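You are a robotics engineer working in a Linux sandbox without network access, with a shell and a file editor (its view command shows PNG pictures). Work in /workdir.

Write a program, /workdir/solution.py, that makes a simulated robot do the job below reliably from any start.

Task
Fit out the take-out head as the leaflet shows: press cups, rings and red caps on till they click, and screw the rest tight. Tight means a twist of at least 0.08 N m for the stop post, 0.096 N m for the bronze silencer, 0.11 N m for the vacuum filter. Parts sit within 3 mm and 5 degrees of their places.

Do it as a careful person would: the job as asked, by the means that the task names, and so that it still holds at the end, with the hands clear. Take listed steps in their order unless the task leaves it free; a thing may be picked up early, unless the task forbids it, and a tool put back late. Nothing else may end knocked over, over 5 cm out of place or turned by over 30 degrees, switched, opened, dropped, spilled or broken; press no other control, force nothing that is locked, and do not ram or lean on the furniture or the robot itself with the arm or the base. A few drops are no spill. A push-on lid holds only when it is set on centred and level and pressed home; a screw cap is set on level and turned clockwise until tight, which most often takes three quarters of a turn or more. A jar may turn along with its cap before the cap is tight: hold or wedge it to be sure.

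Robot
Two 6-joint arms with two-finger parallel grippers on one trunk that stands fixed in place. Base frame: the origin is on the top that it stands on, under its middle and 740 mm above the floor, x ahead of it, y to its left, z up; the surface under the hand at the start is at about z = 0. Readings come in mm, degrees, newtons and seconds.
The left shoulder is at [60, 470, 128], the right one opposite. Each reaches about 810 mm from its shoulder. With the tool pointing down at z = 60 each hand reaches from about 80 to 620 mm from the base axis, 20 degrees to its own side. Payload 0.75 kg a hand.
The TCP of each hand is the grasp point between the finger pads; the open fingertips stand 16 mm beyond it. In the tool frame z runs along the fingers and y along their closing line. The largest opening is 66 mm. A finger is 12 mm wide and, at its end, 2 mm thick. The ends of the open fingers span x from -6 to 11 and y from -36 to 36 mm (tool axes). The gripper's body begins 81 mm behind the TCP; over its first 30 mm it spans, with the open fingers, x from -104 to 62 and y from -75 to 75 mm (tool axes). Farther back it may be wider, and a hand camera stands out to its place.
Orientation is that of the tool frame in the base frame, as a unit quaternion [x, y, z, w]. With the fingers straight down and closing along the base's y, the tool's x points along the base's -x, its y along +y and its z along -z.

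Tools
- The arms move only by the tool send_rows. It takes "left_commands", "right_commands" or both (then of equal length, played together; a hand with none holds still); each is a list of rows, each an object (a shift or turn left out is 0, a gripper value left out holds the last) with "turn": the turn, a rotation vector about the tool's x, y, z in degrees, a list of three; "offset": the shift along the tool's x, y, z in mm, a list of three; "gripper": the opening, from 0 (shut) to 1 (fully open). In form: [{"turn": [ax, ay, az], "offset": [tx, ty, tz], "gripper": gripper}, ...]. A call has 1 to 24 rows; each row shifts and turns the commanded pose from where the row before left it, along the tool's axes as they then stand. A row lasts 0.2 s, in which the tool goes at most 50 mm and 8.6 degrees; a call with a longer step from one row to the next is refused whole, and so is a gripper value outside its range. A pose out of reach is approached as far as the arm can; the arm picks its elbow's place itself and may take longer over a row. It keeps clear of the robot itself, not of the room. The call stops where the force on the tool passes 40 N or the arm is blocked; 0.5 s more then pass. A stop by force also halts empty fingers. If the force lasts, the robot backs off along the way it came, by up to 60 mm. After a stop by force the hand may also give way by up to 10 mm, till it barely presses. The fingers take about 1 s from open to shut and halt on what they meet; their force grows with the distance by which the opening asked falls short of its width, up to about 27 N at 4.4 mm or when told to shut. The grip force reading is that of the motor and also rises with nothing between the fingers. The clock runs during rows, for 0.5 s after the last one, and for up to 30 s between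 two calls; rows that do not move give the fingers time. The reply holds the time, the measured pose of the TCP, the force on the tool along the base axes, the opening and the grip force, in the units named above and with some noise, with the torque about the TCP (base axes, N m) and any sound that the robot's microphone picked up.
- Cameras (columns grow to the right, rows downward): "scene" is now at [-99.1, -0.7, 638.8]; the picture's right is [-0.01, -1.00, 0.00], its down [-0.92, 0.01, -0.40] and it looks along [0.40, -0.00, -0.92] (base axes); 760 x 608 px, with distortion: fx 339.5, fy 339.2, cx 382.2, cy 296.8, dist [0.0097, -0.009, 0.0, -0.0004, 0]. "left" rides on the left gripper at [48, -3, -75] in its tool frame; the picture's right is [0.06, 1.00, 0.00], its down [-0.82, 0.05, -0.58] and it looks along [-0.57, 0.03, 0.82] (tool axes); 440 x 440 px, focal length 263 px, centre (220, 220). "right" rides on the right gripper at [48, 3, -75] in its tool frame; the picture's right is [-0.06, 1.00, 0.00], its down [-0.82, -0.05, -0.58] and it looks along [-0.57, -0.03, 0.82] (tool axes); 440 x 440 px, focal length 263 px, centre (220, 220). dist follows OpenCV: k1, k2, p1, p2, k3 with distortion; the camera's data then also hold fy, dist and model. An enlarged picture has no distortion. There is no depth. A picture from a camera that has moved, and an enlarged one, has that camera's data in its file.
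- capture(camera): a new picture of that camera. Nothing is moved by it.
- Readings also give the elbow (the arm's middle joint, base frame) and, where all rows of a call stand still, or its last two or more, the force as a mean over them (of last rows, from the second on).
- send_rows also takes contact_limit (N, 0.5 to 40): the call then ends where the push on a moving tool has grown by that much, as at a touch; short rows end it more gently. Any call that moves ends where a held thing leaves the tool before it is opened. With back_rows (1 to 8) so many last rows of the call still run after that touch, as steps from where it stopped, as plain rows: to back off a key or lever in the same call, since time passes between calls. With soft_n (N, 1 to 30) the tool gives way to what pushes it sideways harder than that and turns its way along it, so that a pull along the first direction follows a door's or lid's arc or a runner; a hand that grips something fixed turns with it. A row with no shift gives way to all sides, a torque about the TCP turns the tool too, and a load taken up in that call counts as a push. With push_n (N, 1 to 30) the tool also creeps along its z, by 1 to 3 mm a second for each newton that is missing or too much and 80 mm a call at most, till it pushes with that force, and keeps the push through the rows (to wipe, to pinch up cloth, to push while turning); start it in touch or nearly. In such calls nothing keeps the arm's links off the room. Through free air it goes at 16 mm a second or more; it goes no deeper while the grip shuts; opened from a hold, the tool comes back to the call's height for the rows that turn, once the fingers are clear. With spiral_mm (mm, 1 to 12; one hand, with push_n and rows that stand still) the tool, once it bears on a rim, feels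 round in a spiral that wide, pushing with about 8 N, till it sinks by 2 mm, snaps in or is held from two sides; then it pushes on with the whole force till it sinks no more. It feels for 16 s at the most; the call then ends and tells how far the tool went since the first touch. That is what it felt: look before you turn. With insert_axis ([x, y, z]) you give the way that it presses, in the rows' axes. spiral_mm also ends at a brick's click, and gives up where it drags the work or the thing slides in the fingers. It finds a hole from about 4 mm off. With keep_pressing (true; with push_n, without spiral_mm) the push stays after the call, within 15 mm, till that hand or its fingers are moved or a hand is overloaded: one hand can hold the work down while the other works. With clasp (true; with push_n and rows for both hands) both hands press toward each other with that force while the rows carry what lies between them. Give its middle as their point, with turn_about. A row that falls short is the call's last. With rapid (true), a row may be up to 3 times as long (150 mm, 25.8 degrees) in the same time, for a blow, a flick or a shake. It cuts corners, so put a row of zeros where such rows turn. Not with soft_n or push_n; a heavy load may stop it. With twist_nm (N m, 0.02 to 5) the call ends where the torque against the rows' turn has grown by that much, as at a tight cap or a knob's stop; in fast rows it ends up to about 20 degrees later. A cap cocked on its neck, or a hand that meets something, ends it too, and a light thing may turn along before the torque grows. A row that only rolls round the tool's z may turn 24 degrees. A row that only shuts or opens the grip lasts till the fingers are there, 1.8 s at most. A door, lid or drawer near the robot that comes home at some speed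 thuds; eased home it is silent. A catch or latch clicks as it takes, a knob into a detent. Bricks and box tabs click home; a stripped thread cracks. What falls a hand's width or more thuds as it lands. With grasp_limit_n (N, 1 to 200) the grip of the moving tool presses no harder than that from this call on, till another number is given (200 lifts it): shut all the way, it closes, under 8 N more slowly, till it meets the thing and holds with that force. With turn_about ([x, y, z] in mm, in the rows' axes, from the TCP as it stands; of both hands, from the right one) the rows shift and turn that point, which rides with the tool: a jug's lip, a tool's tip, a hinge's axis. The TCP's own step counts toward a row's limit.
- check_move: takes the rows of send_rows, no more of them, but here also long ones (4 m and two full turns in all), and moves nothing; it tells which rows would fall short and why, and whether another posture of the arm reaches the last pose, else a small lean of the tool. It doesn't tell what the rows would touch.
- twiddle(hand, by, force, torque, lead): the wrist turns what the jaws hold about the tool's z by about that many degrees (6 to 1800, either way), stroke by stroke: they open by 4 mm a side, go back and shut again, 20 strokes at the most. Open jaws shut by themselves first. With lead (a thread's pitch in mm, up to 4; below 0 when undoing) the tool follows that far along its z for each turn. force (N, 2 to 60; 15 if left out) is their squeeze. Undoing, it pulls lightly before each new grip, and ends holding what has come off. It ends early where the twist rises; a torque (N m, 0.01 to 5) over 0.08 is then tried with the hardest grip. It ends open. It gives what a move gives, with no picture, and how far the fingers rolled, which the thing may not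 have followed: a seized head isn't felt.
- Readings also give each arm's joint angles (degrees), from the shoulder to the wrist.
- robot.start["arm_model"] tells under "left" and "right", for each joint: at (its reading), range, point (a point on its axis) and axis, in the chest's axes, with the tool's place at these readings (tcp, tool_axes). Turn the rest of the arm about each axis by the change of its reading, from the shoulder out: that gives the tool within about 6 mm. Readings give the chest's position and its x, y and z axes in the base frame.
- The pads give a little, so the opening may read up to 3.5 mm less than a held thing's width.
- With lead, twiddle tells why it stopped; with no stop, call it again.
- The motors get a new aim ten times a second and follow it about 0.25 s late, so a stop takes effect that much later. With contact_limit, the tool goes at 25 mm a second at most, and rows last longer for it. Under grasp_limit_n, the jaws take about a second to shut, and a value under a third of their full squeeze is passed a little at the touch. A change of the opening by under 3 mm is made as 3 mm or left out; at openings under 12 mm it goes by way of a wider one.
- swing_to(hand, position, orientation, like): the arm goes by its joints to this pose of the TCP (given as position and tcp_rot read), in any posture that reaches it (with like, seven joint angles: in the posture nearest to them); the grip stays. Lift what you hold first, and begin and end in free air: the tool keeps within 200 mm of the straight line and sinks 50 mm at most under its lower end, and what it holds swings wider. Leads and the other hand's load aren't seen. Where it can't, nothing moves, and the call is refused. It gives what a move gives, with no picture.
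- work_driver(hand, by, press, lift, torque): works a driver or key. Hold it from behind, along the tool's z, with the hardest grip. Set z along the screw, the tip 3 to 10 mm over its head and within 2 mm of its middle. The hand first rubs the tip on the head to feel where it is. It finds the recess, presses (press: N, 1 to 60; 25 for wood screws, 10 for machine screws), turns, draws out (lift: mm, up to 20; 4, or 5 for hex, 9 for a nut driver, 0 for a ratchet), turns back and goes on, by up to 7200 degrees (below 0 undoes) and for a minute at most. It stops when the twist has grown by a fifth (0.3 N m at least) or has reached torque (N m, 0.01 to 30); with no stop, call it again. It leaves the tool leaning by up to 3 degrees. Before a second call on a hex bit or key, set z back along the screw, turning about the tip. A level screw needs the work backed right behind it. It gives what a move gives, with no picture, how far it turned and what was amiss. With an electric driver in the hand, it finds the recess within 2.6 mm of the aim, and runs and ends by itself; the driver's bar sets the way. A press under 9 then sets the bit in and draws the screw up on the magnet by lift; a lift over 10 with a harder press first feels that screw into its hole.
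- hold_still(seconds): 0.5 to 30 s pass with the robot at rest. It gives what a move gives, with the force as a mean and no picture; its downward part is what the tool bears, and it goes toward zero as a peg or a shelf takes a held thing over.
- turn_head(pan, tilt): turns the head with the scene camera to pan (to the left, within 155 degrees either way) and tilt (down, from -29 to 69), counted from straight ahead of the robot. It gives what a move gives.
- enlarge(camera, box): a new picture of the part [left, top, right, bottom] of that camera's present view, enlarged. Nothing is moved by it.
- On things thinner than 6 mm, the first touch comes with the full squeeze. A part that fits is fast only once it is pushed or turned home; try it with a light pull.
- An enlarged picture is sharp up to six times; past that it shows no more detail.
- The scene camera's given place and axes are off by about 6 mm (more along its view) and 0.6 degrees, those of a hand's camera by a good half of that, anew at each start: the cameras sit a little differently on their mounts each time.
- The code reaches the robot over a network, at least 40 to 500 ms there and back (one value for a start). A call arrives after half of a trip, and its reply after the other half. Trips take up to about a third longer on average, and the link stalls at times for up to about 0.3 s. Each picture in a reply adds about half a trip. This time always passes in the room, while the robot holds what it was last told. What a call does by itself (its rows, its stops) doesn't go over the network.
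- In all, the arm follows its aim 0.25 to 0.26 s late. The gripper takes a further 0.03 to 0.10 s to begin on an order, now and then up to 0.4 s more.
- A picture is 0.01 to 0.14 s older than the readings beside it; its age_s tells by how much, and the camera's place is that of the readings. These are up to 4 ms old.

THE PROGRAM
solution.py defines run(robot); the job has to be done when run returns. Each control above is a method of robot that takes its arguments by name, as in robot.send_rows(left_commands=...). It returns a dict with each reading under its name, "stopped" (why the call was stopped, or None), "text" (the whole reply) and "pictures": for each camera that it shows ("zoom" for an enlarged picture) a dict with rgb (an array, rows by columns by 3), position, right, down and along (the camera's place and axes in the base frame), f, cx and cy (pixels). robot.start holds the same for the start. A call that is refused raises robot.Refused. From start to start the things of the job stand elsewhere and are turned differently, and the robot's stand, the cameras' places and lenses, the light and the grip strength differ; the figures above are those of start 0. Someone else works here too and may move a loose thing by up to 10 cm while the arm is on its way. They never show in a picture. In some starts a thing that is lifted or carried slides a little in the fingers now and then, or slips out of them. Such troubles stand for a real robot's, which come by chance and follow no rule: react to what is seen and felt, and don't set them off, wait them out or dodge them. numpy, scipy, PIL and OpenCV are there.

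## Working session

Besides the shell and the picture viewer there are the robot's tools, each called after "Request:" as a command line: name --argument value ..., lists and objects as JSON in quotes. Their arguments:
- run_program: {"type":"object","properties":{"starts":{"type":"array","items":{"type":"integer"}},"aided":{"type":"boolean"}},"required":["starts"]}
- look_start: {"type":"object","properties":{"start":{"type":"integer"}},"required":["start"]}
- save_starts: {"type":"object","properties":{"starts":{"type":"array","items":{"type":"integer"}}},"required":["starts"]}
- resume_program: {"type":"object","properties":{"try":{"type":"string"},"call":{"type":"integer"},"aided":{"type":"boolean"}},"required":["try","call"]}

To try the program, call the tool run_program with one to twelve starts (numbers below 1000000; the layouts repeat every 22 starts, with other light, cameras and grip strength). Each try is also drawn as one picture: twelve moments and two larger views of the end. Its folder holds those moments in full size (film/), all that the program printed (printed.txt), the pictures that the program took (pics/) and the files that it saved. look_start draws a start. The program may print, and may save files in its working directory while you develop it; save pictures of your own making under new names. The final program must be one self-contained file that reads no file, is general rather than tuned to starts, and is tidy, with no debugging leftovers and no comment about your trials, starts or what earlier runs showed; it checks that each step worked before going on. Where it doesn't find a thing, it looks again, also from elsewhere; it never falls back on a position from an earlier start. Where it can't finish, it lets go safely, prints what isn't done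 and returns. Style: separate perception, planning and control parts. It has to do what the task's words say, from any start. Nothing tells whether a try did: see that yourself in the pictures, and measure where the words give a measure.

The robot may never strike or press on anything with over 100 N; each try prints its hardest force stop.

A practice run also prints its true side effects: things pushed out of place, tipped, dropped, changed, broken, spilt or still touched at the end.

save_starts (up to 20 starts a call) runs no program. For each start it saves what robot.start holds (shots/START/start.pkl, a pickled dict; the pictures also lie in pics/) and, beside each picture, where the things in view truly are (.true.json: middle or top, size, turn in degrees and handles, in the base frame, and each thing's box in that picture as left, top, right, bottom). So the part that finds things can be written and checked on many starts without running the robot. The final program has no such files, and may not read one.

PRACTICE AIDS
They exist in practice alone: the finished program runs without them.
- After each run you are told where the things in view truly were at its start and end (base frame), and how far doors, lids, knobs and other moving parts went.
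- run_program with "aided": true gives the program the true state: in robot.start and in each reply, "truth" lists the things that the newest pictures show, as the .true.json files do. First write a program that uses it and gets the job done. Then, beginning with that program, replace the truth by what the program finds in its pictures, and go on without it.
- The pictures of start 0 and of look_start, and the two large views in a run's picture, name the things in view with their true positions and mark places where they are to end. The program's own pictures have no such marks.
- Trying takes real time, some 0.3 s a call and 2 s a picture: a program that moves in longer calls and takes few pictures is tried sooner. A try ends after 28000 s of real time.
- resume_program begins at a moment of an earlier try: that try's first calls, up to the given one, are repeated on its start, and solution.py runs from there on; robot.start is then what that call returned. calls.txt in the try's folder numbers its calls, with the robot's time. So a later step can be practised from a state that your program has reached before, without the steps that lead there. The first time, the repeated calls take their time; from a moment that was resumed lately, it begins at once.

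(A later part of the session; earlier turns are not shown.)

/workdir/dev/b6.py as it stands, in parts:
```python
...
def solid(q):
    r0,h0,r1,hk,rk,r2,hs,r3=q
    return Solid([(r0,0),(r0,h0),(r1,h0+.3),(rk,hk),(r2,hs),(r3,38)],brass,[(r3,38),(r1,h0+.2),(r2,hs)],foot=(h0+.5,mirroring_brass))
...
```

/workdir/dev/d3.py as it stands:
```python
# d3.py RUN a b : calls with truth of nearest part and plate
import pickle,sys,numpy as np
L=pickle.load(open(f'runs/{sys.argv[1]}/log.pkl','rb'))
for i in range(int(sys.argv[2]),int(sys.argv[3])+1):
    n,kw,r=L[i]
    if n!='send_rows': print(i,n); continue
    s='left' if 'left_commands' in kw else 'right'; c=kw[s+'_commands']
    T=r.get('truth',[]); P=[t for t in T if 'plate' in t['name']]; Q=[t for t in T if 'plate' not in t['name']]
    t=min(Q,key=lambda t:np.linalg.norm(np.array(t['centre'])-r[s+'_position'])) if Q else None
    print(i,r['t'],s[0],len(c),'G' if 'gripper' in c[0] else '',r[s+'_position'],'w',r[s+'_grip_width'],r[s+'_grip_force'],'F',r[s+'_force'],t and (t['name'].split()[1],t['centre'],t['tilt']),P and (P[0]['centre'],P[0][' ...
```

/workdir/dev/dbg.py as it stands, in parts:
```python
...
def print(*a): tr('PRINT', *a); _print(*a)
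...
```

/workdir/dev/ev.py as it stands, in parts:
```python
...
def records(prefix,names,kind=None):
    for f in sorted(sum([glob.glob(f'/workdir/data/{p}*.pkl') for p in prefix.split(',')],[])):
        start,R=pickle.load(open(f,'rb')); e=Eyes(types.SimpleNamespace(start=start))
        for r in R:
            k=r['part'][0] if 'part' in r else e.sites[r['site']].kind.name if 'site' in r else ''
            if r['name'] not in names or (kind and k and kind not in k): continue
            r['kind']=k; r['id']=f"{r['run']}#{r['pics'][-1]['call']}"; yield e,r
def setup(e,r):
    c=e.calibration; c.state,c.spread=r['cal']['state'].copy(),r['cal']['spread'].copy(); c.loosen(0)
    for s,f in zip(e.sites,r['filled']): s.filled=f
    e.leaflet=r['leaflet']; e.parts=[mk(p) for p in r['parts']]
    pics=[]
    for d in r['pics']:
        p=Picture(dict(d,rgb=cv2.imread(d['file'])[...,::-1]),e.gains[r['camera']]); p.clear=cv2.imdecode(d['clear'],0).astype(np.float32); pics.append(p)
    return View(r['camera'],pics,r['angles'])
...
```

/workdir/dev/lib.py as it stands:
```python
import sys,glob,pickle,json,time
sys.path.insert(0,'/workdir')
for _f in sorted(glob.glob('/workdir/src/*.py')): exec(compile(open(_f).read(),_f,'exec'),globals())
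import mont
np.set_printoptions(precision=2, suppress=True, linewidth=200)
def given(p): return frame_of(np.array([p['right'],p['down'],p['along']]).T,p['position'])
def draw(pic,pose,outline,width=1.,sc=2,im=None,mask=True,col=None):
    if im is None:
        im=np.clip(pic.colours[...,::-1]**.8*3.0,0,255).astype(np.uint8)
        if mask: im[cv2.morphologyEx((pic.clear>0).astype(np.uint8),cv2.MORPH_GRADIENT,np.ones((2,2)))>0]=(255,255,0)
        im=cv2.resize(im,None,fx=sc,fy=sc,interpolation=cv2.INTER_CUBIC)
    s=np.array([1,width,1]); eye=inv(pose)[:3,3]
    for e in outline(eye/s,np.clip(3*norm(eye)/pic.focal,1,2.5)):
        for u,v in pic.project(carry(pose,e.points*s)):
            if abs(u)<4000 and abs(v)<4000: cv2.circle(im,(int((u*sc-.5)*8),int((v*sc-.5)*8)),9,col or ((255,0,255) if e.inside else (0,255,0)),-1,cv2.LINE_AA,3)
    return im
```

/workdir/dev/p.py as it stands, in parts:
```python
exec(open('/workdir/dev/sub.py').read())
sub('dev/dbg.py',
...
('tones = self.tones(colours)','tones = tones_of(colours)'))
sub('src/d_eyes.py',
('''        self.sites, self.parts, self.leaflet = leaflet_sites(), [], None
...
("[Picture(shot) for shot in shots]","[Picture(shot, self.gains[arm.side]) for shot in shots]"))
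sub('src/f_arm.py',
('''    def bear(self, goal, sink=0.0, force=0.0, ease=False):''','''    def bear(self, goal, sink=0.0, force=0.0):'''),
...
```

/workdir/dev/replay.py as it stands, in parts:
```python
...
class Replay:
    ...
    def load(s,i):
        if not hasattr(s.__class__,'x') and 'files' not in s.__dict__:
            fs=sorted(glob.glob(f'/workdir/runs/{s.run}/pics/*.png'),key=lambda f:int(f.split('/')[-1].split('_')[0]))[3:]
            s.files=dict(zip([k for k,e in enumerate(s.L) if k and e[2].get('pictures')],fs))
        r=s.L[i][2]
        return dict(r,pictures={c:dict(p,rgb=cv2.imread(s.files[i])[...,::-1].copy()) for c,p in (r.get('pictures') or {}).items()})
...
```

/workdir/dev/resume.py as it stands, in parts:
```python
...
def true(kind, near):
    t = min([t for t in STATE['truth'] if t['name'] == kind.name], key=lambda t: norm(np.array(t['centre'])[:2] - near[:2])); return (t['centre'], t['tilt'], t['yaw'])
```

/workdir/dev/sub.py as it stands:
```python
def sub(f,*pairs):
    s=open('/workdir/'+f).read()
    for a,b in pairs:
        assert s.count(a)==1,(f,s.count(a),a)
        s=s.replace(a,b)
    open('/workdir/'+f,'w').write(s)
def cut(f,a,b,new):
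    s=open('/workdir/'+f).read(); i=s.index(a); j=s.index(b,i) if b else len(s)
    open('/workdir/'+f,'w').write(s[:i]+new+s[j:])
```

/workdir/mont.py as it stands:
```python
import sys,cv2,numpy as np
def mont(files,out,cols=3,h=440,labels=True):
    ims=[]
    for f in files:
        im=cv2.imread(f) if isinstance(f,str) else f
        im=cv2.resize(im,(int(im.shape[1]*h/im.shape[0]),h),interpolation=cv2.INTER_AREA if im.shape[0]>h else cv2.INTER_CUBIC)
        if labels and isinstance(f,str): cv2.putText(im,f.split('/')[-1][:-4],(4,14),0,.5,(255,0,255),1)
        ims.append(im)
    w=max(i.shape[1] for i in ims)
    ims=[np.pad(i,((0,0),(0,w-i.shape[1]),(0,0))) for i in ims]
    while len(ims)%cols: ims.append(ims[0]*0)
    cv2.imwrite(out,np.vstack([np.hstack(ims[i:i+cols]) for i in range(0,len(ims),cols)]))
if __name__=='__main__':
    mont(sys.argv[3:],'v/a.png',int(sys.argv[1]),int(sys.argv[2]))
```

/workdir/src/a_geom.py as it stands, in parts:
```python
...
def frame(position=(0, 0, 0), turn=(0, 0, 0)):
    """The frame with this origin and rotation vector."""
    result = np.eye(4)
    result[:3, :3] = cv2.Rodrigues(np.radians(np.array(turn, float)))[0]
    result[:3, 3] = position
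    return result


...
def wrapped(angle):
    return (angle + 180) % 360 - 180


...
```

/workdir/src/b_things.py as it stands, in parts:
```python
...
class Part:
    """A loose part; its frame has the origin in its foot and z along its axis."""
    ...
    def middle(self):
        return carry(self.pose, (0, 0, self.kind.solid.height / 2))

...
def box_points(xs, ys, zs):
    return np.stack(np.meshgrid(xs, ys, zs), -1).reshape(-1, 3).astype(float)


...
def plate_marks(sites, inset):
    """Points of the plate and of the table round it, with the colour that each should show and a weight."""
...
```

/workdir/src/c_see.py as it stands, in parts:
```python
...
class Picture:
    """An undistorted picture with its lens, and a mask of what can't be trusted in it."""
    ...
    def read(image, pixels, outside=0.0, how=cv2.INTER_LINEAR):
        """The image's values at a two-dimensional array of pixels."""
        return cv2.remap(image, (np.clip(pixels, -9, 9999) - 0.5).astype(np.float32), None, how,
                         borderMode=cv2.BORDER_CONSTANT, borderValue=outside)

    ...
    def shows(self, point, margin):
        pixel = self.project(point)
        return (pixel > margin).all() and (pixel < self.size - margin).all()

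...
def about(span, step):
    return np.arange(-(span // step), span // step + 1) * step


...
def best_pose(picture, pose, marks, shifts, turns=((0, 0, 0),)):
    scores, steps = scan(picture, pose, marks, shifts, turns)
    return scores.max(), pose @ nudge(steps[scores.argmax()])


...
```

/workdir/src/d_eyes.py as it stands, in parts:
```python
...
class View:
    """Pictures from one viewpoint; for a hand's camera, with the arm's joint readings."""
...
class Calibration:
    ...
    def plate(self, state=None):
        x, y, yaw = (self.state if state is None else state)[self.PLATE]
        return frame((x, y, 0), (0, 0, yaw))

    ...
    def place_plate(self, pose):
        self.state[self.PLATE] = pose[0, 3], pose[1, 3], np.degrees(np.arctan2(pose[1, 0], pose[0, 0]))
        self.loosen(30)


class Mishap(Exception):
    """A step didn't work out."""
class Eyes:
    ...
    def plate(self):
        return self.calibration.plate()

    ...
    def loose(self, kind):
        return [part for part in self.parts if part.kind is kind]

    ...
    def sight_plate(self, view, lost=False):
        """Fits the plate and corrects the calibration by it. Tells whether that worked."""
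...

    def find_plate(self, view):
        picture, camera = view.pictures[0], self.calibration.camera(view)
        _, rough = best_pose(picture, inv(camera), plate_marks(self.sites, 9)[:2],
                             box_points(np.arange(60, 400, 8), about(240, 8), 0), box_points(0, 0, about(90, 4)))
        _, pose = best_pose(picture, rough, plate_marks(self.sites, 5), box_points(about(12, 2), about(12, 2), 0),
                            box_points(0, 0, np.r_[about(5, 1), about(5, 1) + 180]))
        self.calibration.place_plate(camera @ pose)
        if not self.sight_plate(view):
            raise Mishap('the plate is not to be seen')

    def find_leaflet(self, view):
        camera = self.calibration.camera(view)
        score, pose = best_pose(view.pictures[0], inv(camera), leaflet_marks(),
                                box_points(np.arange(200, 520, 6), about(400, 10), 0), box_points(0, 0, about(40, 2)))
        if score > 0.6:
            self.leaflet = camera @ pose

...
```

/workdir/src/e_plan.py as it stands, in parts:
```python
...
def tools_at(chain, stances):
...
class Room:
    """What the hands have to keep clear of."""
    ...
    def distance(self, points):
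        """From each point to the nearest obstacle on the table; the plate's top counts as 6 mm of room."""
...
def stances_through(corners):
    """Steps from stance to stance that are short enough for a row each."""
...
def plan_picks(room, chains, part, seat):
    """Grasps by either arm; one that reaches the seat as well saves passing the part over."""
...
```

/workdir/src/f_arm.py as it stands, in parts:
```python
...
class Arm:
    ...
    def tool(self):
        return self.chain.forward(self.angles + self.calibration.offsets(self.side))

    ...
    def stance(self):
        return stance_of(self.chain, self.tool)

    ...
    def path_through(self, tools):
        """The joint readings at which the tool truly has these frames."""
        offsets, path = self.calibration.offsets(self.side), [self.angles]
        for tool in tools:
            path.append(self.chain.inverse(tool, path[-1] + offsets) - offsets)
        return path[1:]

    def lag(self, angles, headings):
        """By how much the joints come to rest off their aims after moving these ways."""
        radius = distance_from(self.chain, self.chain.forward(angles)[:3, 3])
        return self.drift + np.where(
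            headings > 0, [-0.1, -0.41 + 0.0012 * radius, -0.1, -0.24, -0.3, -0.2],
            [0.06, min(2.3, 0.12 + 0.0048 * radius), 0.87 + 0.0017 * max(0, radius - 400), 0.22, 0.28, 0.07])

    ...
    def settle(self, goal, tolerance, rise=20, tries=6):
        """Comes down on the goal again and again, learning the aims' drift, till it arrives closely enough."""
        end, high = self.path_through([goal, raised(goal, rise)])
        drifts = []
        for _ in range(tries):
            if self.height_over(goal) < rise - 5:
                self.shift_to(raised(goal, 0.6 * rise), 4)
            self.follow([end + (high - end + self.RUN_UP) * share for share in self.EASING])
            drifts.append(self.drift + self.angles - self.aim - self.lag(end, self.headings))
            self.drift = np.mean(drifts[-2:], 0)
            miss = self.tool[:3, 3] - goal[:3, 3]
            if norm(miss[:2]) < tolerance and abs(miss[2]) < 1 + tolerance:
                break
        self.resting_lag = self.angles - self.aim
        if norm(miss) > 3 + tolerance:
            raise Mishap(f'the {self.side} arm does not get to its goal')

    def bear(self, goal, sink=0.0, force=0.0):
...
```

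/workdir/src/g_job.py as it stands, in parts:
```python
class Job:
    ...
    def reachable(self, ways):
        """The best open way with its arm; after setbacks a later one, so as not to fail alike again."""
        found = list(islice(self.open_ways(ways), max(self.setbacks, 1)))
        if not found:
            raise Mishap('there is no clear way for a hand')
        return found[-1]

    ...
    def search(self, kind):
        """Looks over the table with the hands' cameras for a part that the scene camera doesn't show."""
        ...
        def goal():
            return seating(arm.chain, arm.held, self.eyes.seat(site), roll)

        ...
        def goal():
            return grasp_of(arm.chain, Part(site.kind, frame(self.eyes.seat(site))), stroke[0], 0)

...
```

```bash
cd /workdir; cat > dev/e8.py <<'E'
# e8.py N layouts: a part is moved by up to 100 mm just before it is fetched; is there still a way?
exec(open('/workdir/dev/lib.py').read())
N=int(sys.argv[1]); K={k.name:k for k in KINDS}
for s in map(int,sys.argv[2:]):
    rng=np.random.default_rng(s)
    class Rb:
        start=pickle.load(open(f'shots/{s}/start.pkl','rb'))
        @staticmethod
        def check_move(**k): return {'text':''}
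    T=json.load(open(f'shots/{s}/pics/000_scene.true.json'))['things']; j=Job(Rb); E=j.eyes; t0=time.time()
    tp=[x for x in T if 'plate' in x['name']][0]; E.calibration.state[30:]=*tp['centre'][:2],tp['yaw']+90
    for tl in [x for x in T if 'leaf' in x['name']]: E.leaflet=frame((*tl['centre'][:2],0),(0,0,tl['yaw']+90))@frame((-97,0,0))
    if E.leaflet is None: E.find_leaflet(View('scene',[Picture(Rb.start['pictures']['scene'],E.gains['scene'])]))
    E.parts=[Part(K[x['name']],frame((*x['centre'][:2],0))) for x in T if x['name'] in K]
    j.make_room_for=lambda a:None
    for a in j.arms: a.angles=a.aim=a.path_through(tools_at(a.chain,stances_through([a.stance,np.r_[250,a.stance[1:]],PARKED])))[-1]
    out=[]; n=0
    for site in E.sites:
        seat=E.seat(site)
        if not E.loose(site.kind): continue
        part=min(E.loose(site.kind),key=lambda p:norm(p.middle-seat)); home=part.pose.copy()
        for k in range(N):
            base=home if k%4 else frame((258,0,0))
            a=rng.uniform(0,6.3); part.pose=frame(np.r_[np.cos(a),np.sin(a),0]*rng.uniform(50,100))@base; room=Room(E,without=part)
            gap=room.distance(part.pose[None,:3,3]+(0,0,8))[0]-part.kind.solid.radius
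            if gap<3: continue
            n+=1
            try:
                arm,w=j.reachable(plan_picks(room,[a.chain for a in j.arms],part,seat))
                if w.clearance<2 or abs(w.lean)>20: out.append('%s%s g%.0f %s(%.0f,%.0f c%.0f)'%(part.kind.name.split()[1][:4],part.middle[:2].round().astype(int),gap,arm.side[0],w.roll,w.lean,w.clearance))
            except Mishap: out.append('FAIL %s%s g%.0f'%(part.kind.name.split()[1][:4],part.middle[:2].round().astype(int),gap))
        E.parts.remove(part); site.filled=True
    print(s,n,'%.0fs'%(time.time()-t0),' | '.join(out),flush=True)
E
export OMP_NUM_THREADS=1 OPENBLAS_NUM_THREADS=1; timeout 560 python3 dev/e8.py 4 0 1 2 3 4 5 6 7 8 9 10 > /tmp/o1 & timeout 560 python3 dev/e8.py 4 11 12 13 14 15 16 17 18 19 20 21 > /tmp/o2; wait; cat /tmp/o1 /tmp/o2
```

```text
0 42 13s 
1 44 13s 
2 42 12s 
3 38 12s 
4 34 9s 
5 41 11s 
6 45 12s 
7 43 12s 
8 30 9s 
9 35 11s 
10 43 13s 
11 43 12s 
12 44 13s 
13 39 10s 
14 49 14s 
15 39 11s 
16 44 13s 
17 38 11s 
18 39 12s 
19 45 13s 
20 33 9s 
21 44 12s 
```

```bash
cd /workdir; for s in 12 18 19; do grep -v "^      [a-z]*\((LY.*)\)\? q" runs/027_start$s/trace.txt | grep -B6 -A1 ">>.*passed its limit" | sed 's/ plate \[.*//; s/ drift.*//' | cut -c1-150; echo; done; python3 dev/d3.py 027_start18 1003 1010 | cut -c1-220
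```

```text
   #476 bear {'sink': 1.0, 'force': 2.0} [ 0.86 -0.03 -0.3 ] F [-0.5, 4.2, 21.9] w 33.9
   #477 bear {'sink': 1.0, 'force': 4.0} [ 0.86 -0.03 -0.3 ] F [-0.4, 2.0, 23.0] w 33.9
   #478 bear {'sink': 1.0, 'force': 6.0} [ 0.76 -0.03 -0.3 ] F [0.4, 1.8, 25.1] w 33.9
   #479 bear {'sink': 1.0, 'force': 8.0} [ 0.77 -0.03 -0.4 ] F [-2.9, -1.6, 26.4] w 33.9
   #480 bear {'sink': 1.0, 'force': 10.0} [ 0.77 -0.03 -0.4 ] F [-3.3, -2.9, 29.1] w 33.9
   #481 bear {'sink': 1.0, 'force': 12.0} [ 0.77 -0.03 -0.4 ] F [-0.1, 1.3, 39.4] w 33.9
      >> #482 ['stopped in row 1 (right hand): the force on the tool passed its limit at 41 N (the readings are from after the stop); the commanded po
   #482 bear {'sink': 1.0, 'force': 14.0} [ 0.77  0.07 -0.2 ] F [1.4, 2.3, 4.6] w 33.9

   #477 bear {'sink': 1.0, 'force': 8.0} [ 0.75 -0.07 -1.3 ] F [0.4, 4.9, 25.1] w 33.9
   #478 bear {'sink': 1.0, 'force': 10.0} [ 0.75 -0.07 -1.3 ] F [-0.2, 3.1, 27.1] w 33.9
   #479 bear {'sink': 1.0, 'force': 12.0} [ 0.75 -0.07 -1.3 ] F [-0.3, 0.5, 30.3] w 33.9
   #480 bear {'sink': 1.0, 'force': 14.0} [ 0.75 -0.07 -1.4 ] F [0.5, 6.1, 34.5] w 33.9
   #481 bear {'sink': 1.0, 'force': 16.0} [ 0.75 -0.07 -1.4 ] F [-0.2, 4.6, 37.4] w 33.9
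   #482 bear {'sink': 1.0, 'force': 18.0} [ 0.74 -0.07 -1.39] F [-0.7, 1.4, 39.5] w 33.9
      >> #483 ['stopped in row 1 (right hand): the force on the tool passed its limit at 44 N (the readings are from after the stop); the commanded po
   #483 bear {'sink': 1.0, 'force': 20.0} [ 0.85 -0.18 -1.11] F [-1.6, -2.4, 1.0] w 33.9
--
   #994 sight_plate scene True sup 0.99 len 1038 m 1414 w 1.00 step [ 0.88  0.55  0.16 -0.06  0.19 -0.03]
   #994 survey
#995 fit =========== stop post (36, 124) t=1414
#995 pick post(LY -0.0) q0.84 [165.9  56.4  41.1]
   #998 reachable right roll 105 lean -40 place None clr 3.1 cost 35.6 rank 14
   #999 plan_route n 32 clr 47 to [544.  76. 135. 107.   0. -40.]
      >> #1006 ['stopped in row 9 (right hand): the force on the tool passed its limit at 40 N (the readings are from after the stop); the commanded p
PRINT Setback: the right arm was stopped: stopped in row 9 (right hand): the force on the tool passed its limit at 40 N (the readings are from after t

   #309 bear {'sink': 1.0, 'force': 10.0} [-1.45 -0.04 -0.84] F [-2.2, 4.7, 23.3] w 34.8
   #310 bear {'sink': 1.0, 'force': 12.0} [-1.45 -0.14 -0.84] F [-1.9, 4.3, 27.6] w 34.8
   #311 bear {'sink': 1.0, 'force': 14.0} [-1.55 -0.14 -0.84] F [-1.9, 7.9, 29.6] w 34.8
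   #312 bear {'sink': 1.0, 'force': 16.0} [-1.65 -0.13 -0.94] F [-1.6, 2.5, 34.9] w 34.8
   #313 bear {'sink': 1.0, 'force': 18.0} [-1.85 -0.17 -0.99] F [-1.4, 3.7, 35.3] w 34.8
   #314 bear {'sink': 1.0, 'force': 20.0} [-1.85 -0.17 -1.09] F [-2.2, 7.0, 38.6] w 34.8
      >> #315 ['stopped in row 1 (left hand): the force on the tool passed its limit at 40 N (the readings are from after the stop); the commanded pos
   #315 bear {'sink': 1.0, 'force': 22.0} [-1.34 -0.25 -1.12] F [0.3, -3.0, 5.4] w 34.7

1003 1432.8 r 9  [177.0, -15.3, 100.0] w 33.4 0.1 F [9.1, 18.1, -0.8] ('cup', [157.0, -49.0, 52.0], 0) ([179.0, -11.0, 25.0], -81.0) 
1004 1435.2 r 9  [168.7, -51.5, 93.1] w 32.5 0.2 F [9.2, 17.6, 14.6] ('ring', [157.0, -52.0, 52.0], 173) ([179.0, -11.0, 25.0], -81.0) 
1005 1440.6 r 24  [176.1, -36.5, 90.9] w 33.1 0.0 F [10.6, 16.7, 4.3] ('cup', [157.0, -49.0, 52.0], 0) ([179.0, -11.0, 25.0], -81.0) 
1006 1443.0 r 9  [159.9, -126.1, 56.5] w 34.0 0.0 F [-5.5, -10.1, 0.3] ('cup', [136.0, -118.0, 52.0], 0) ([158.0, -79.0, 25.0], -80.0) stopped in row 9 (right hand): the force
1007 1445.6 r 10  [160.9, -124.5, 144.4] w 34.0 0.2 F [-0.2, -0.2, -7.6] ('cup', [136.0, -118.0, 52.0], 0) ([158.0, -79.0, 25.0], -80.0) 
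1008 1451.0 r 24  [301.9, -406.4, 217.2] w 34.0 0.0 F [0.7, 0.0, -7.6] ('post', [215.0, -195.0, 53.0], 0) ([158.0, -79.0, 25.0], -80.0) 
1009 1452.6 r 5  [285.2, -462.3, 232.6] w 34.0 0.0 F [1.1, 0.6, -6.9] ('post', [215.0, -195.0, 53.0], 0) ([158.0, -79.0, 25.0], -80.0) 
1010 enlarge
```

```bash
cd /workdir; grep -h "settle miss" runs/02[38]*/trace.txt runs/027*/trace.txt | python3 -c "
import sys,re,numpy as np
v=sorted(np.linalg.norm([float(x) for x in re.search(r'miss \[(.*?)\]',l).group(1).split()]) for l in sys.stdin); print(len(v),np.round(v[-12:],1))"
python3 - <<'E'
exec(open('dev/sub.py').read())
sub('src/f_arm.py',("""            drifts.append(self.drift + self.angles - self.aim - self.lag(end, self.headings))
            self.drift = np.mean(drifts[-2:], 0)
            miss = self.tool[:3, 3] - goal[:3, 3]
""","""            miss = self.tool[:3, 3] - goal[:3, 3]
            if norm(miss) > 20:
                self.drift = np.zeros(6)
                raise Mishap(f'something holds the {self.side} arm back')
            drifts.append(self.drift + self.angles - self.aim - self.lag(end, self.headings))
            self.drift = np.mean(drifts[-2:], 0)
"""))
cut('src/d_eyes.py','    def find_plate(','    def find_leaflet(','''    def find_plate(self, view):
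        """Searches the whole view for the plate. Tells whether it shows."""
        picture, camera = view.pictures[0], self.calibration.camera(view)
        _, rough = best_pose(picture, inv(camera), plate_marks(self.sites, 9)[:2],
                             box_points(np.arange(30, 480, 8), about(320, 8), 0), box_points(0, 0, about(90, 4)))
        score, pose = best_pose(picture, rough, plate_marks(self.sites, 5), box_points(about(12, 2), about(12, 2), 0),
                                box_points(0, 0, np.r_[about(5, 1), about(5, 1) + 180]))
        SC.append(score)
        if score < 0.0:
            return False
        self.calibration.place_plate(camera @ pose)
        return self.sight_plate(view)

''')
E
cat > dev/e9.py <<'E'
exec(open('/workdir/dev/ev.py').read())
SC=[]; rng=np.random.default_rng(0); out=[]
for e,r in records(sys.argv[1],('sight_plate','sight_around')):
    if r['camera']!='scene' and not(r['kw'] and 'lost' in r['kw']) and rng.random()>.04: continue
    v=setup(e,r); was=e.calibration.state[30:].copy(); e.calibration.state[30:]=0; t=time.time()
    ok=e.find_plate(v); d=e.calibration.state[30:]-was; d[2]=wrapped(d[2])
    out.append((r['camera']=='scene',ok,bool(norm(d)<12),round(float(SC[-1]),2)))
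for sc in (True,False):
    for ok in (True,False):
        for good in (True,False):
            s=sorted(o[3] for o in out if o[:3]==(sc,ok,good))
            if s: print('scene' if sc else 'hand','ok' if ok else 'no','right' if good else 'wrong',len(s),s[:8],s[len(s)//2],s[-6:])
print(time.time()-t)
E
export OMP_NUM_THREADS=1 OPENBLAS_NUM_THREADS=1; timeout 570 python3 dev/e9.py 028_start11 > /tmp/o1 & timeout 570 python3 dev/e9.py 028_start12,028_start13 > /tmp/o2; wait; cat /tmp/o1 /tmp/o2
```

```text
3296 [7.3 7.4 7.6 7.7 7.8 7.9 8.  8.1 8.4 8.6 9.1 9.3]
scene ok right 13 [0.69, 0.69, 0.73, 0.73, 0.73, 0.75, 0.75, 0.76] 0.75 [0.76, 0.82, 0.82, 0.83, 0.84, 0.92]
hand ok right 25 [0.46, 0.52, 0.53, 0.59, 0.65, 0.65, 0.66, 0.67] 0.72 [0.87, 0.87, 0.88, 0.88, 0.9, 0.91]
hand no wrong 24 [0.17, 0.22, 0.23, 0.26, 0.27, 0.41, 0.41, 0.42] 0.44 [0.47, 0.5, 0.52, 0.52, 0.52, 0.55]
0.699019193649292
scene ok right 17 [0.72, 0.72, 0.77, 0.77, 0.81, 0.81, 0.82, 0.83] 0.83 [0.87, 0.88, 0.9, 0.91, 0.92, 0.93]
hand ok right 30 [0.38, 0.57, 0.62, 0.65, 0.66, 0.67, 0.67, 0.69] 0.79 [0.9, 0.9, 0.9, 0.92, 0.92, 0.92]
hand ok wrong 4 [0.59, 0.62, 0.74, 0.84] 0.74 [0.59, 0.62, 0.74, 0.84]
hand no wrong 32 [0.25, 0.28, 0.3, 0.38, 0.41, 0.41, 0.42, 0.42] 0.43 [0.46, 0.46, 0.47, 0.47, 0.5, 0.51]
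0.62192702293396
```

```bash
cd /workdir; wc -l src/*.py; cat src/d_eyes.py
```

```text
  113 src/a_geom.py
  324 src/b_things.py
  264 src/c_see.py
  310 src/d_eyes.py
  326 src/e_plan.py
  180 src/f_arm.py
  361 src/g_job.py
 1878 total


SIDES = ('left', 'right')


def camera_frame(data):
    return frame_of(np.array([data['right'], data['down'], data['along']]).T, data['position'])


@dataclass
class View:
    """Pictures from one viewpoint; for a hand's camera, with the arm's joint readings."""
    camera: str
    pictures: list
    angles: np.ndarray = None

    def cover(self, points):
        for picture in self.pictures:
            picture.cover(points)


class Calibration:
    """Estimates the joints' offsets, the cameras' mounts and the plate's place from all fits together."""
    OFFSETS = {'left': slice(0, 6), 'right': slice(6, 12)}
    MOUNTS = {'left': slice(12, 18), 'right': slice(18, 24), 'scene': slice(24, 30)}
    PLATE = slice(30, 33)
    JITTER = spread_of(0.15, 0.15, 0.15, 0.05, 0.05, 0.05)

    def __init__(self, start):
        chest = frame_of(np.array(start['chest axes']).T, start['chest position'])
        self.chains = {side: Chain(start['arm_model'][side], chest) for side in SIDES}
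        self.given = {name: camera_frame(start['pictures'][name]) for name in self.MOUNTS}
        for side in SIDES:
            self.given[side] = inv(self.chains[side].tool) @ self.given[side]
        self.state, self.prior_state, self.pending = np.zeros(33), np.zeros(33), []
        self.spread = self.prior_spread = spread_of(
            *[2.5] * 12, *[3, 3, 3, 0.35, 0.35, 0.35] * 2, 6, 6, 10, 0.6, 0.6, 0.6, 30, 30, 15)

    def offsets(self, side):
        return self.state[self.OFFSETS[side]]

    def mount(self, name, state=None):
        return self.given[name] @ nudge((self.state if state is None else state)[self.MOUNTS[name]])

    def camera(self, view, state=None):
        state = self.state if state is None else state
        if view.camera == 'scene':
            return self.mount('scene', state)
        tool = self.chains[view.camera].forward(view.angles + state[self.OFFSETS[view.camera]])
        return tool @ self.mount(view.camera, state)

    def plate(self, state=None):
        x, y, yaw = (self.state if state is None else state)[self.PLATE]
        return frame((x, y, 0), (0, 0, yaw))

    def linearised(self, predict, pose, name):
        """The step from a pose to the predicted one, its Jacobian, and the spread that no state explains."""
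        back = inv(pose)
        step = step_of(back @ predict(self.state))
        jacobian = np.array([step_of(back @ predict(self.state + change)) - step for change in np.eye(33) / 100]).T * 100
        by_camera = jacobian[:, self.MOUNTS[name]]
        return step, jacobian, by_camera @ self.JITTER @ by_camera.T

    def expect(self, predict, name):
        """The predicted pose of a body in a camera's frame, and its spread."""
        pose = predict(self.state)
        _, jacobian, jitter = self.linearised(predict, pose, name)
        return pose, jacobian @ self.spread @ jacobian.T + 25 * jitter

    def add(self, predict, fit, name, doubt=0):
        """Takes in a fit of a body whose pose in a camera's frame is predicted from the state."""
        self.pending.append((predict, fit, name, doubt))
        for _ in range(4):
            information = inv(self.prior_spread)
            pull = information @ (self.prior_state - self.state)
            for predict, fit, name, doubt in self.pending:
                step, jacobian, jitter = self.linearised(predict, fit.pose, name)
                softening = inv(np.eye(6) + fit.information @ (jitter + doubt))
                information += jacobian.T @ softening @ fit.information @ jacobian
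                pull += jacobian.T @ softening @ (fit.pull - fit.information @ step)
            change = np.linalg.solve(information, pull)
            self.state, self.spread = self.state + change, inv(information)
            if abs(change).max() < 0.1:
                break

    def loosen(self, plate_mm, side=None):
        """Closes the fits so far, and allows that the plate has slid and an arm has changed its posture."""
        noise = np.zeros(33)
        noise[self.PLATE] = plate_mm, plate_mm, plate_mm / 2
        if side:
            noise[self.OFFSETS[side]] = 0.04
        self.spread = self.prior_spread = self.spread + spread_of(*noise)
        self.prior_state, self.pending = self.state.copy(), []

    def place_plate(self, pose):
        self.state[self.PLATE] = pose[0, 3], pose[1, 3], np.degrees(np.arctan2(pose[1, 0], pose[0, 0]))
        self.loosen(30)


class Mishap(Exception):
    """A step didn't work out."""


class Eyes:
    """Takes the pictures and keeps track of where everything is."""
    NEAR_HAND = [110, 90, 330, 310]

    def __init__(self, robot):
        self.robot, self.calibration = robot, Calibration(robot.start)
        self.gains = {camera: white_balance(data['rgb']) for camera, data in robot.start['pictures'].items()}
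        self.sites, self.parts, self.leaflet = leaflet_sites(), [], None

    @property
    def plate(self):
        return self.calibration.plate()

    def seat(self, site):
        return carry(self.plate, site.seat[:3, 3])

    def loose(self, kind):
        return [part for part in self.parts if part.kind is kind]

    def shoot(self, camera, box=None):
        reply = self.robot.enlarge(camera=camera, box=box) if box else self.robot.capture(camera=camera)
        return next(iter(reply['pictures'].values()))

    def scene_view(self):
        """The whole table, and both halves of the area within reach enlarged."""
        size, gains = self.robot.start['pictures']['scene']['rgb'].shape[1::-1], self.gains['scene']
        whole = Picture(self.shoot('scene', [0, 0, *size]), gains)
        view, to_camera = View('scene', [whole]), inv(self.calibration.mount('scene'))
        for side in (1, -1):
            corners = whole.project(carry(to_camera, box_points((-70, 470), (-50 * side, 500 * side), 0)))
            box = np.clip([corners.min(0), corners.max(0)], 0, whole.size)
            view.pictures.append(Picture(self.shoot('scene', box.astype(int).ravel().tolist()), gains))
        return view

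    def hand_view(self, arm, wide=True, close=True, calibrate=False):
        """Pictures of an arm's camera with the fingers masked."""
        shots = [self.shoot(arm.side, box) for box, wanted in ((None, wide), (self.NEAR_HAND, close)) if wanted]
        view = View(arm.side, [Picture(shot, self.gains[arm.side]) for shot in shots], arm.angles)
        if calibrate:
            self.sight_fingers(view, arm.opening)
        for hull in finger_hulls(arm.opening):
            view.cover(carry(inv(self.calibration.mount(arm.side)), hull))
        return view

    def sight_fingers(self, view, opening):
        """Corrects the camera's mount by where the fingers show."""
        def predict(state):
            return inv(self.calibration.mount(view.camera, state))

        pose, spread = self.calibration.expect(predict, view.camera)
        fit = align(view.pictures, lambda eye, spacing: finger_outline(opening, eye), pose, spread, (8, 5, 3, 2, 1, 0.6))
        if fit.support > 0.6:
            self.calibration.add(predict, fit, view.camera)

    def sight_pole(self, view):
        """Corrects the scene camera's place by where the foot of the robot's pole shows."""
        def predict(state):
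            return inv(self.calibration.mount('scene', state))

        pose, spread = self.calibration.expect(predict, 'scene')
        _, pose = best_pose(view.pictures[0], pose, silhouette_marks(POLE_FOOT, pose, 3), box_points(about(30, 2), about(30, 2), 0))
        fit = align(view.pictures, POLE_FOOT.outline, pose, spread, (4, 3, 2, 1.5))
        if fit.support > 0.55:
            self.calibration.add(predict, fit, 'scene', doubt=spread_of(1.5, 1, 15, 5, 5, 5))

    def sight_plate(self, view, lost=False):
        """Fits the plate and corrects the calibration by it. Tells whether that worked."""
        def predict(state):
            return inv(self.calibration.camera(view, state)) @ self.calibration.plate(state)

        def outline(eye, spacing):
            return plate_outline(self.sites, eye, spacing)

        pose, spread = self.calibration.expect(predict, view.camera)
        fit = None if lost else align(view.pictures, outline, pose, spread, (5, 3, 2, 1.2, 0.8))
        if lost or fit.support < 0.7:
            shifts = box_points(about(44, 4), about(44, 4), about(16, 8) if lost else 0)
            _, pose = best_pose(view.pictures[0], pose, plate_marks(self.sites, 5), shifts, box_points(0, 0, about(14, 2)))
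            spread = spread + spread_of(8, 8, 0.5, 0.2, 0.2, 3)
            fit = align(view.pictures, outline, pose, spread, (12, 8, 5, 3, 2, 1.2, 0.8))
        if fit.support < 0.55 or fit.match < 55:
            return False
        self.calibration.add(predict, fit, view.camera, spread_of(0.5, 0.5, 2, 0.3, 0.8, 0.1) * (view.camera == 'scene'))
        return True

    def find_plate(self, view):
        """Searches the whole view for the plate. Tells whether it shows."""
        picture, camera = view.pictures[0], self.calibration.camera(view)
        _, rough = best_pose(picture, inv(camera), plate_marks(self.sites, 9)[:2],
                             box_points(np.arange(30, 480, 8), about(320, 8), 0), box_points(0, 0, about(90, 4)))
        score, pose = best_pose(picture, rough, plate_marks(self.sites, 5), box_points(about(12, 2), about(12, 2), 0),
                                box_points(0, 0, np.r_[about(5, 1), about(5, 1) + 180]))
        SC.append(score)
        if score < 0.0:
            return False
        self.calibration.place_plate(camera @ pose)
        return self.sight_plate(view)

    def find_leaflet(self, view):
        camera = self.calibration.camera(view)
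        score, pose = best_pose(view.pictures[0], inv(camera), leaflet_marks(),
                                box_points(np.arange(200, 520, 6), about(400, 10), 0), box_points(0, 0, about(40, 2)))
        if score > 0.6:
            self.leaflet = camera @ pose

    def find_parts(self, view, places):
        """The loose parts that rest at any of these places, on the table or on the plate."""
        camera, plate = self.calibration.camera(view), self.plate
        to_camera = inv(camera)
        fixtures = [carry(plate, solid.hull() + place) for solid, place in plate_solids(self.sites)] + [POLE_FOOT.hull()]
        for points in fixtures:
            if carry(to_camera, points)[:, 2].min() > 10:
                view.cover(carry(to_camera, points))
        free = norm(places[:, :2], axis=1) > POLE_FOOT.radius + 5
        for chain in self.calibration.chains.values():
            free &= norm(places[:, :2] - chain.shoulder[:2], axis=1) > 95
        if self.leaflet is not None:
            x, y, _ = carry(inv(self.leaflet), places).T
            free &= (x < -3) | (abs(y) > LEAFLET_HALF + x)
        on_plate = (abs(carry(inv(plate), places)[:, :2]) < PLATE_HALF).all(1)
        places = (places + np.outer(on_plate, (0, 0, PLATE_TOP)))[free]
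        kinds = {site.kind for site in self.sites if not site.filled}
        found = [part for kind in KINDS if kind in kinds for part in parts_among(view.pictures, camera, kind, places)]
        return without_doubles(found)

    def survey(self):
        """Finds everything anew with the scene camera."""
        view = self.scene_view()
        if self.leaflet is None:
            self.sight_pole(view)
        self.find_plate(view)
        self.find_leaflet(view)
        found = self.find_parts(view, box_points(np.arange(-70, 600, 6), about(570, 6), 0))
        found.sort(key=lambda part: -part.quality - 0.1 * part.upright)
        self.parts = []
        for kind in KINDS:
            wanted = sum(site.kind is kind and not site.filled for site in self.sites)
            self.parts += [part for part in found if part.kind is kind][:wanted]

    def sight_parts(self, view, middle, span):
        """Finds the parts round this point anew, and gives them."""
        seen = self.find_parts(view, middle * (1, 1, 0) + box_points(about(span, 4), about(span, 4), 0))
        self.parts = seen + [old for old in self.parts
                             if all(norm(old.middle - new.middle) > 1.5 * new.kind.solid.radius for new in seen)]
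        return seen

    def sight_around(self, view, part):
        """Finds this part and its neighbours anew, and gives it as it is now."""
        kind, camera = part.kind, self.calibration.camera(view)
        self.parts.remove(part)
        same = [new for new in self.sight_parts(view, part.middle, 80) if new.kind is kind and norm(new.middle - part.middle) < 20]
        new = min(same, key=lambda new: norm(new.middle - part.middle), default=None)
        if new is None:
            new = fit_resting(view.pictures, camera, kind, part.pose)
            if new is None:
                raise Mishap(f'the {kind.name} is not where it was')
            self.parts.append(new)
        elif new.pose[:3, 2] @ part.pose[:3, 2] < 0 and (kind.solid.groove or kind.solid.socket):
            end_for_end = fit_resting(view.pictures, camera, kind, new.pose @ kind.solid.turned(180))
            new.pose = (end_for_end or new).pose
        return new

    def sight_again(self, view, part):
        """Refines where a part rests."""
        seen = fit_resting(view.pictures, self.calibration.camera(view), part.kind, part.pose)
        if seen is None:
            raise Mishap(f'the {part.kind.name} is not between the fingers')
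        part.pose = seen.pose

    def sight_held(self, view, arm):
        """Measures how the part sits in the fingers, where it may have slid, and masks it. Tells whether it shows."""
        kind, mount = arm.held.kind, self.calibration.mount(arm.side)
        known = inv(mount) @ arm.held.pose

        def refined(pose):
            return align(view.pictures[-1:], kind.solid.outline, pose, spread_of(2, 0.5, 1.5, 1, 4, 0.01), (3, 2, 1, 0.6, 0.6),
                         masked=False, width=kind.squash, width_spread=0.1 if kind.squash < 1 else 1e-4)

        def moved(fit):
            return norm(step_of(inv(known) @ fit.pose) * (1, 1, 1, 0.4, 0.4, 0))

        def merit(fit):
            return fit.match * (1 - 0.015 * moved(fit))

        nearby, far_off = (box_points(0, 0, about(4, 4)), 8), (box_points(about(5, 5), 0, np.arange(-8, 17, 4)), 16)
        for slides, most_turn in (nearby, far_off):
            fit = max((refined(inv(mount) @ frame(slide) @ arm.held.pose @ kind.solid.turned(turn))
                       for slide in slides for turn in about(most_turn, 8)), key=merit)
            fit = refined(refined(fit.pose).pose)
            if fit.support > 0.92 and moved(fit) < 2:
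                break
        if fit.support < 0.6:
            return False
        arm.held.pose = mount @ fit.pose
        view.cover(carry(fit.pose, kind.solid.hull()))
        return True

    def sight_fitted(self, view, site):
        """How far a part stands above its seat."""
        self.sight_plate(view)
        seat = inv(self.calibration.camera(view)) @ self.plate @ site.seat
        fit = max((align(view.pictures, site.kind.solid.outline, seat @ frame((0, 0, gap)), spread_of(0.4, 0.4, 3, 1.5, 1.5, 0.01),
                         (4, 3, 2, 1.2, 0.8)) for gap in (0, 5, 10)), key=lambda fit: fit.match)
        if fit.support < 0.5:
            site.filled = False
            raise Mishap(f'the {site.kind.name} is not on its pin')
        return step_of(inv(seat) @ fit.pose)[2]
```

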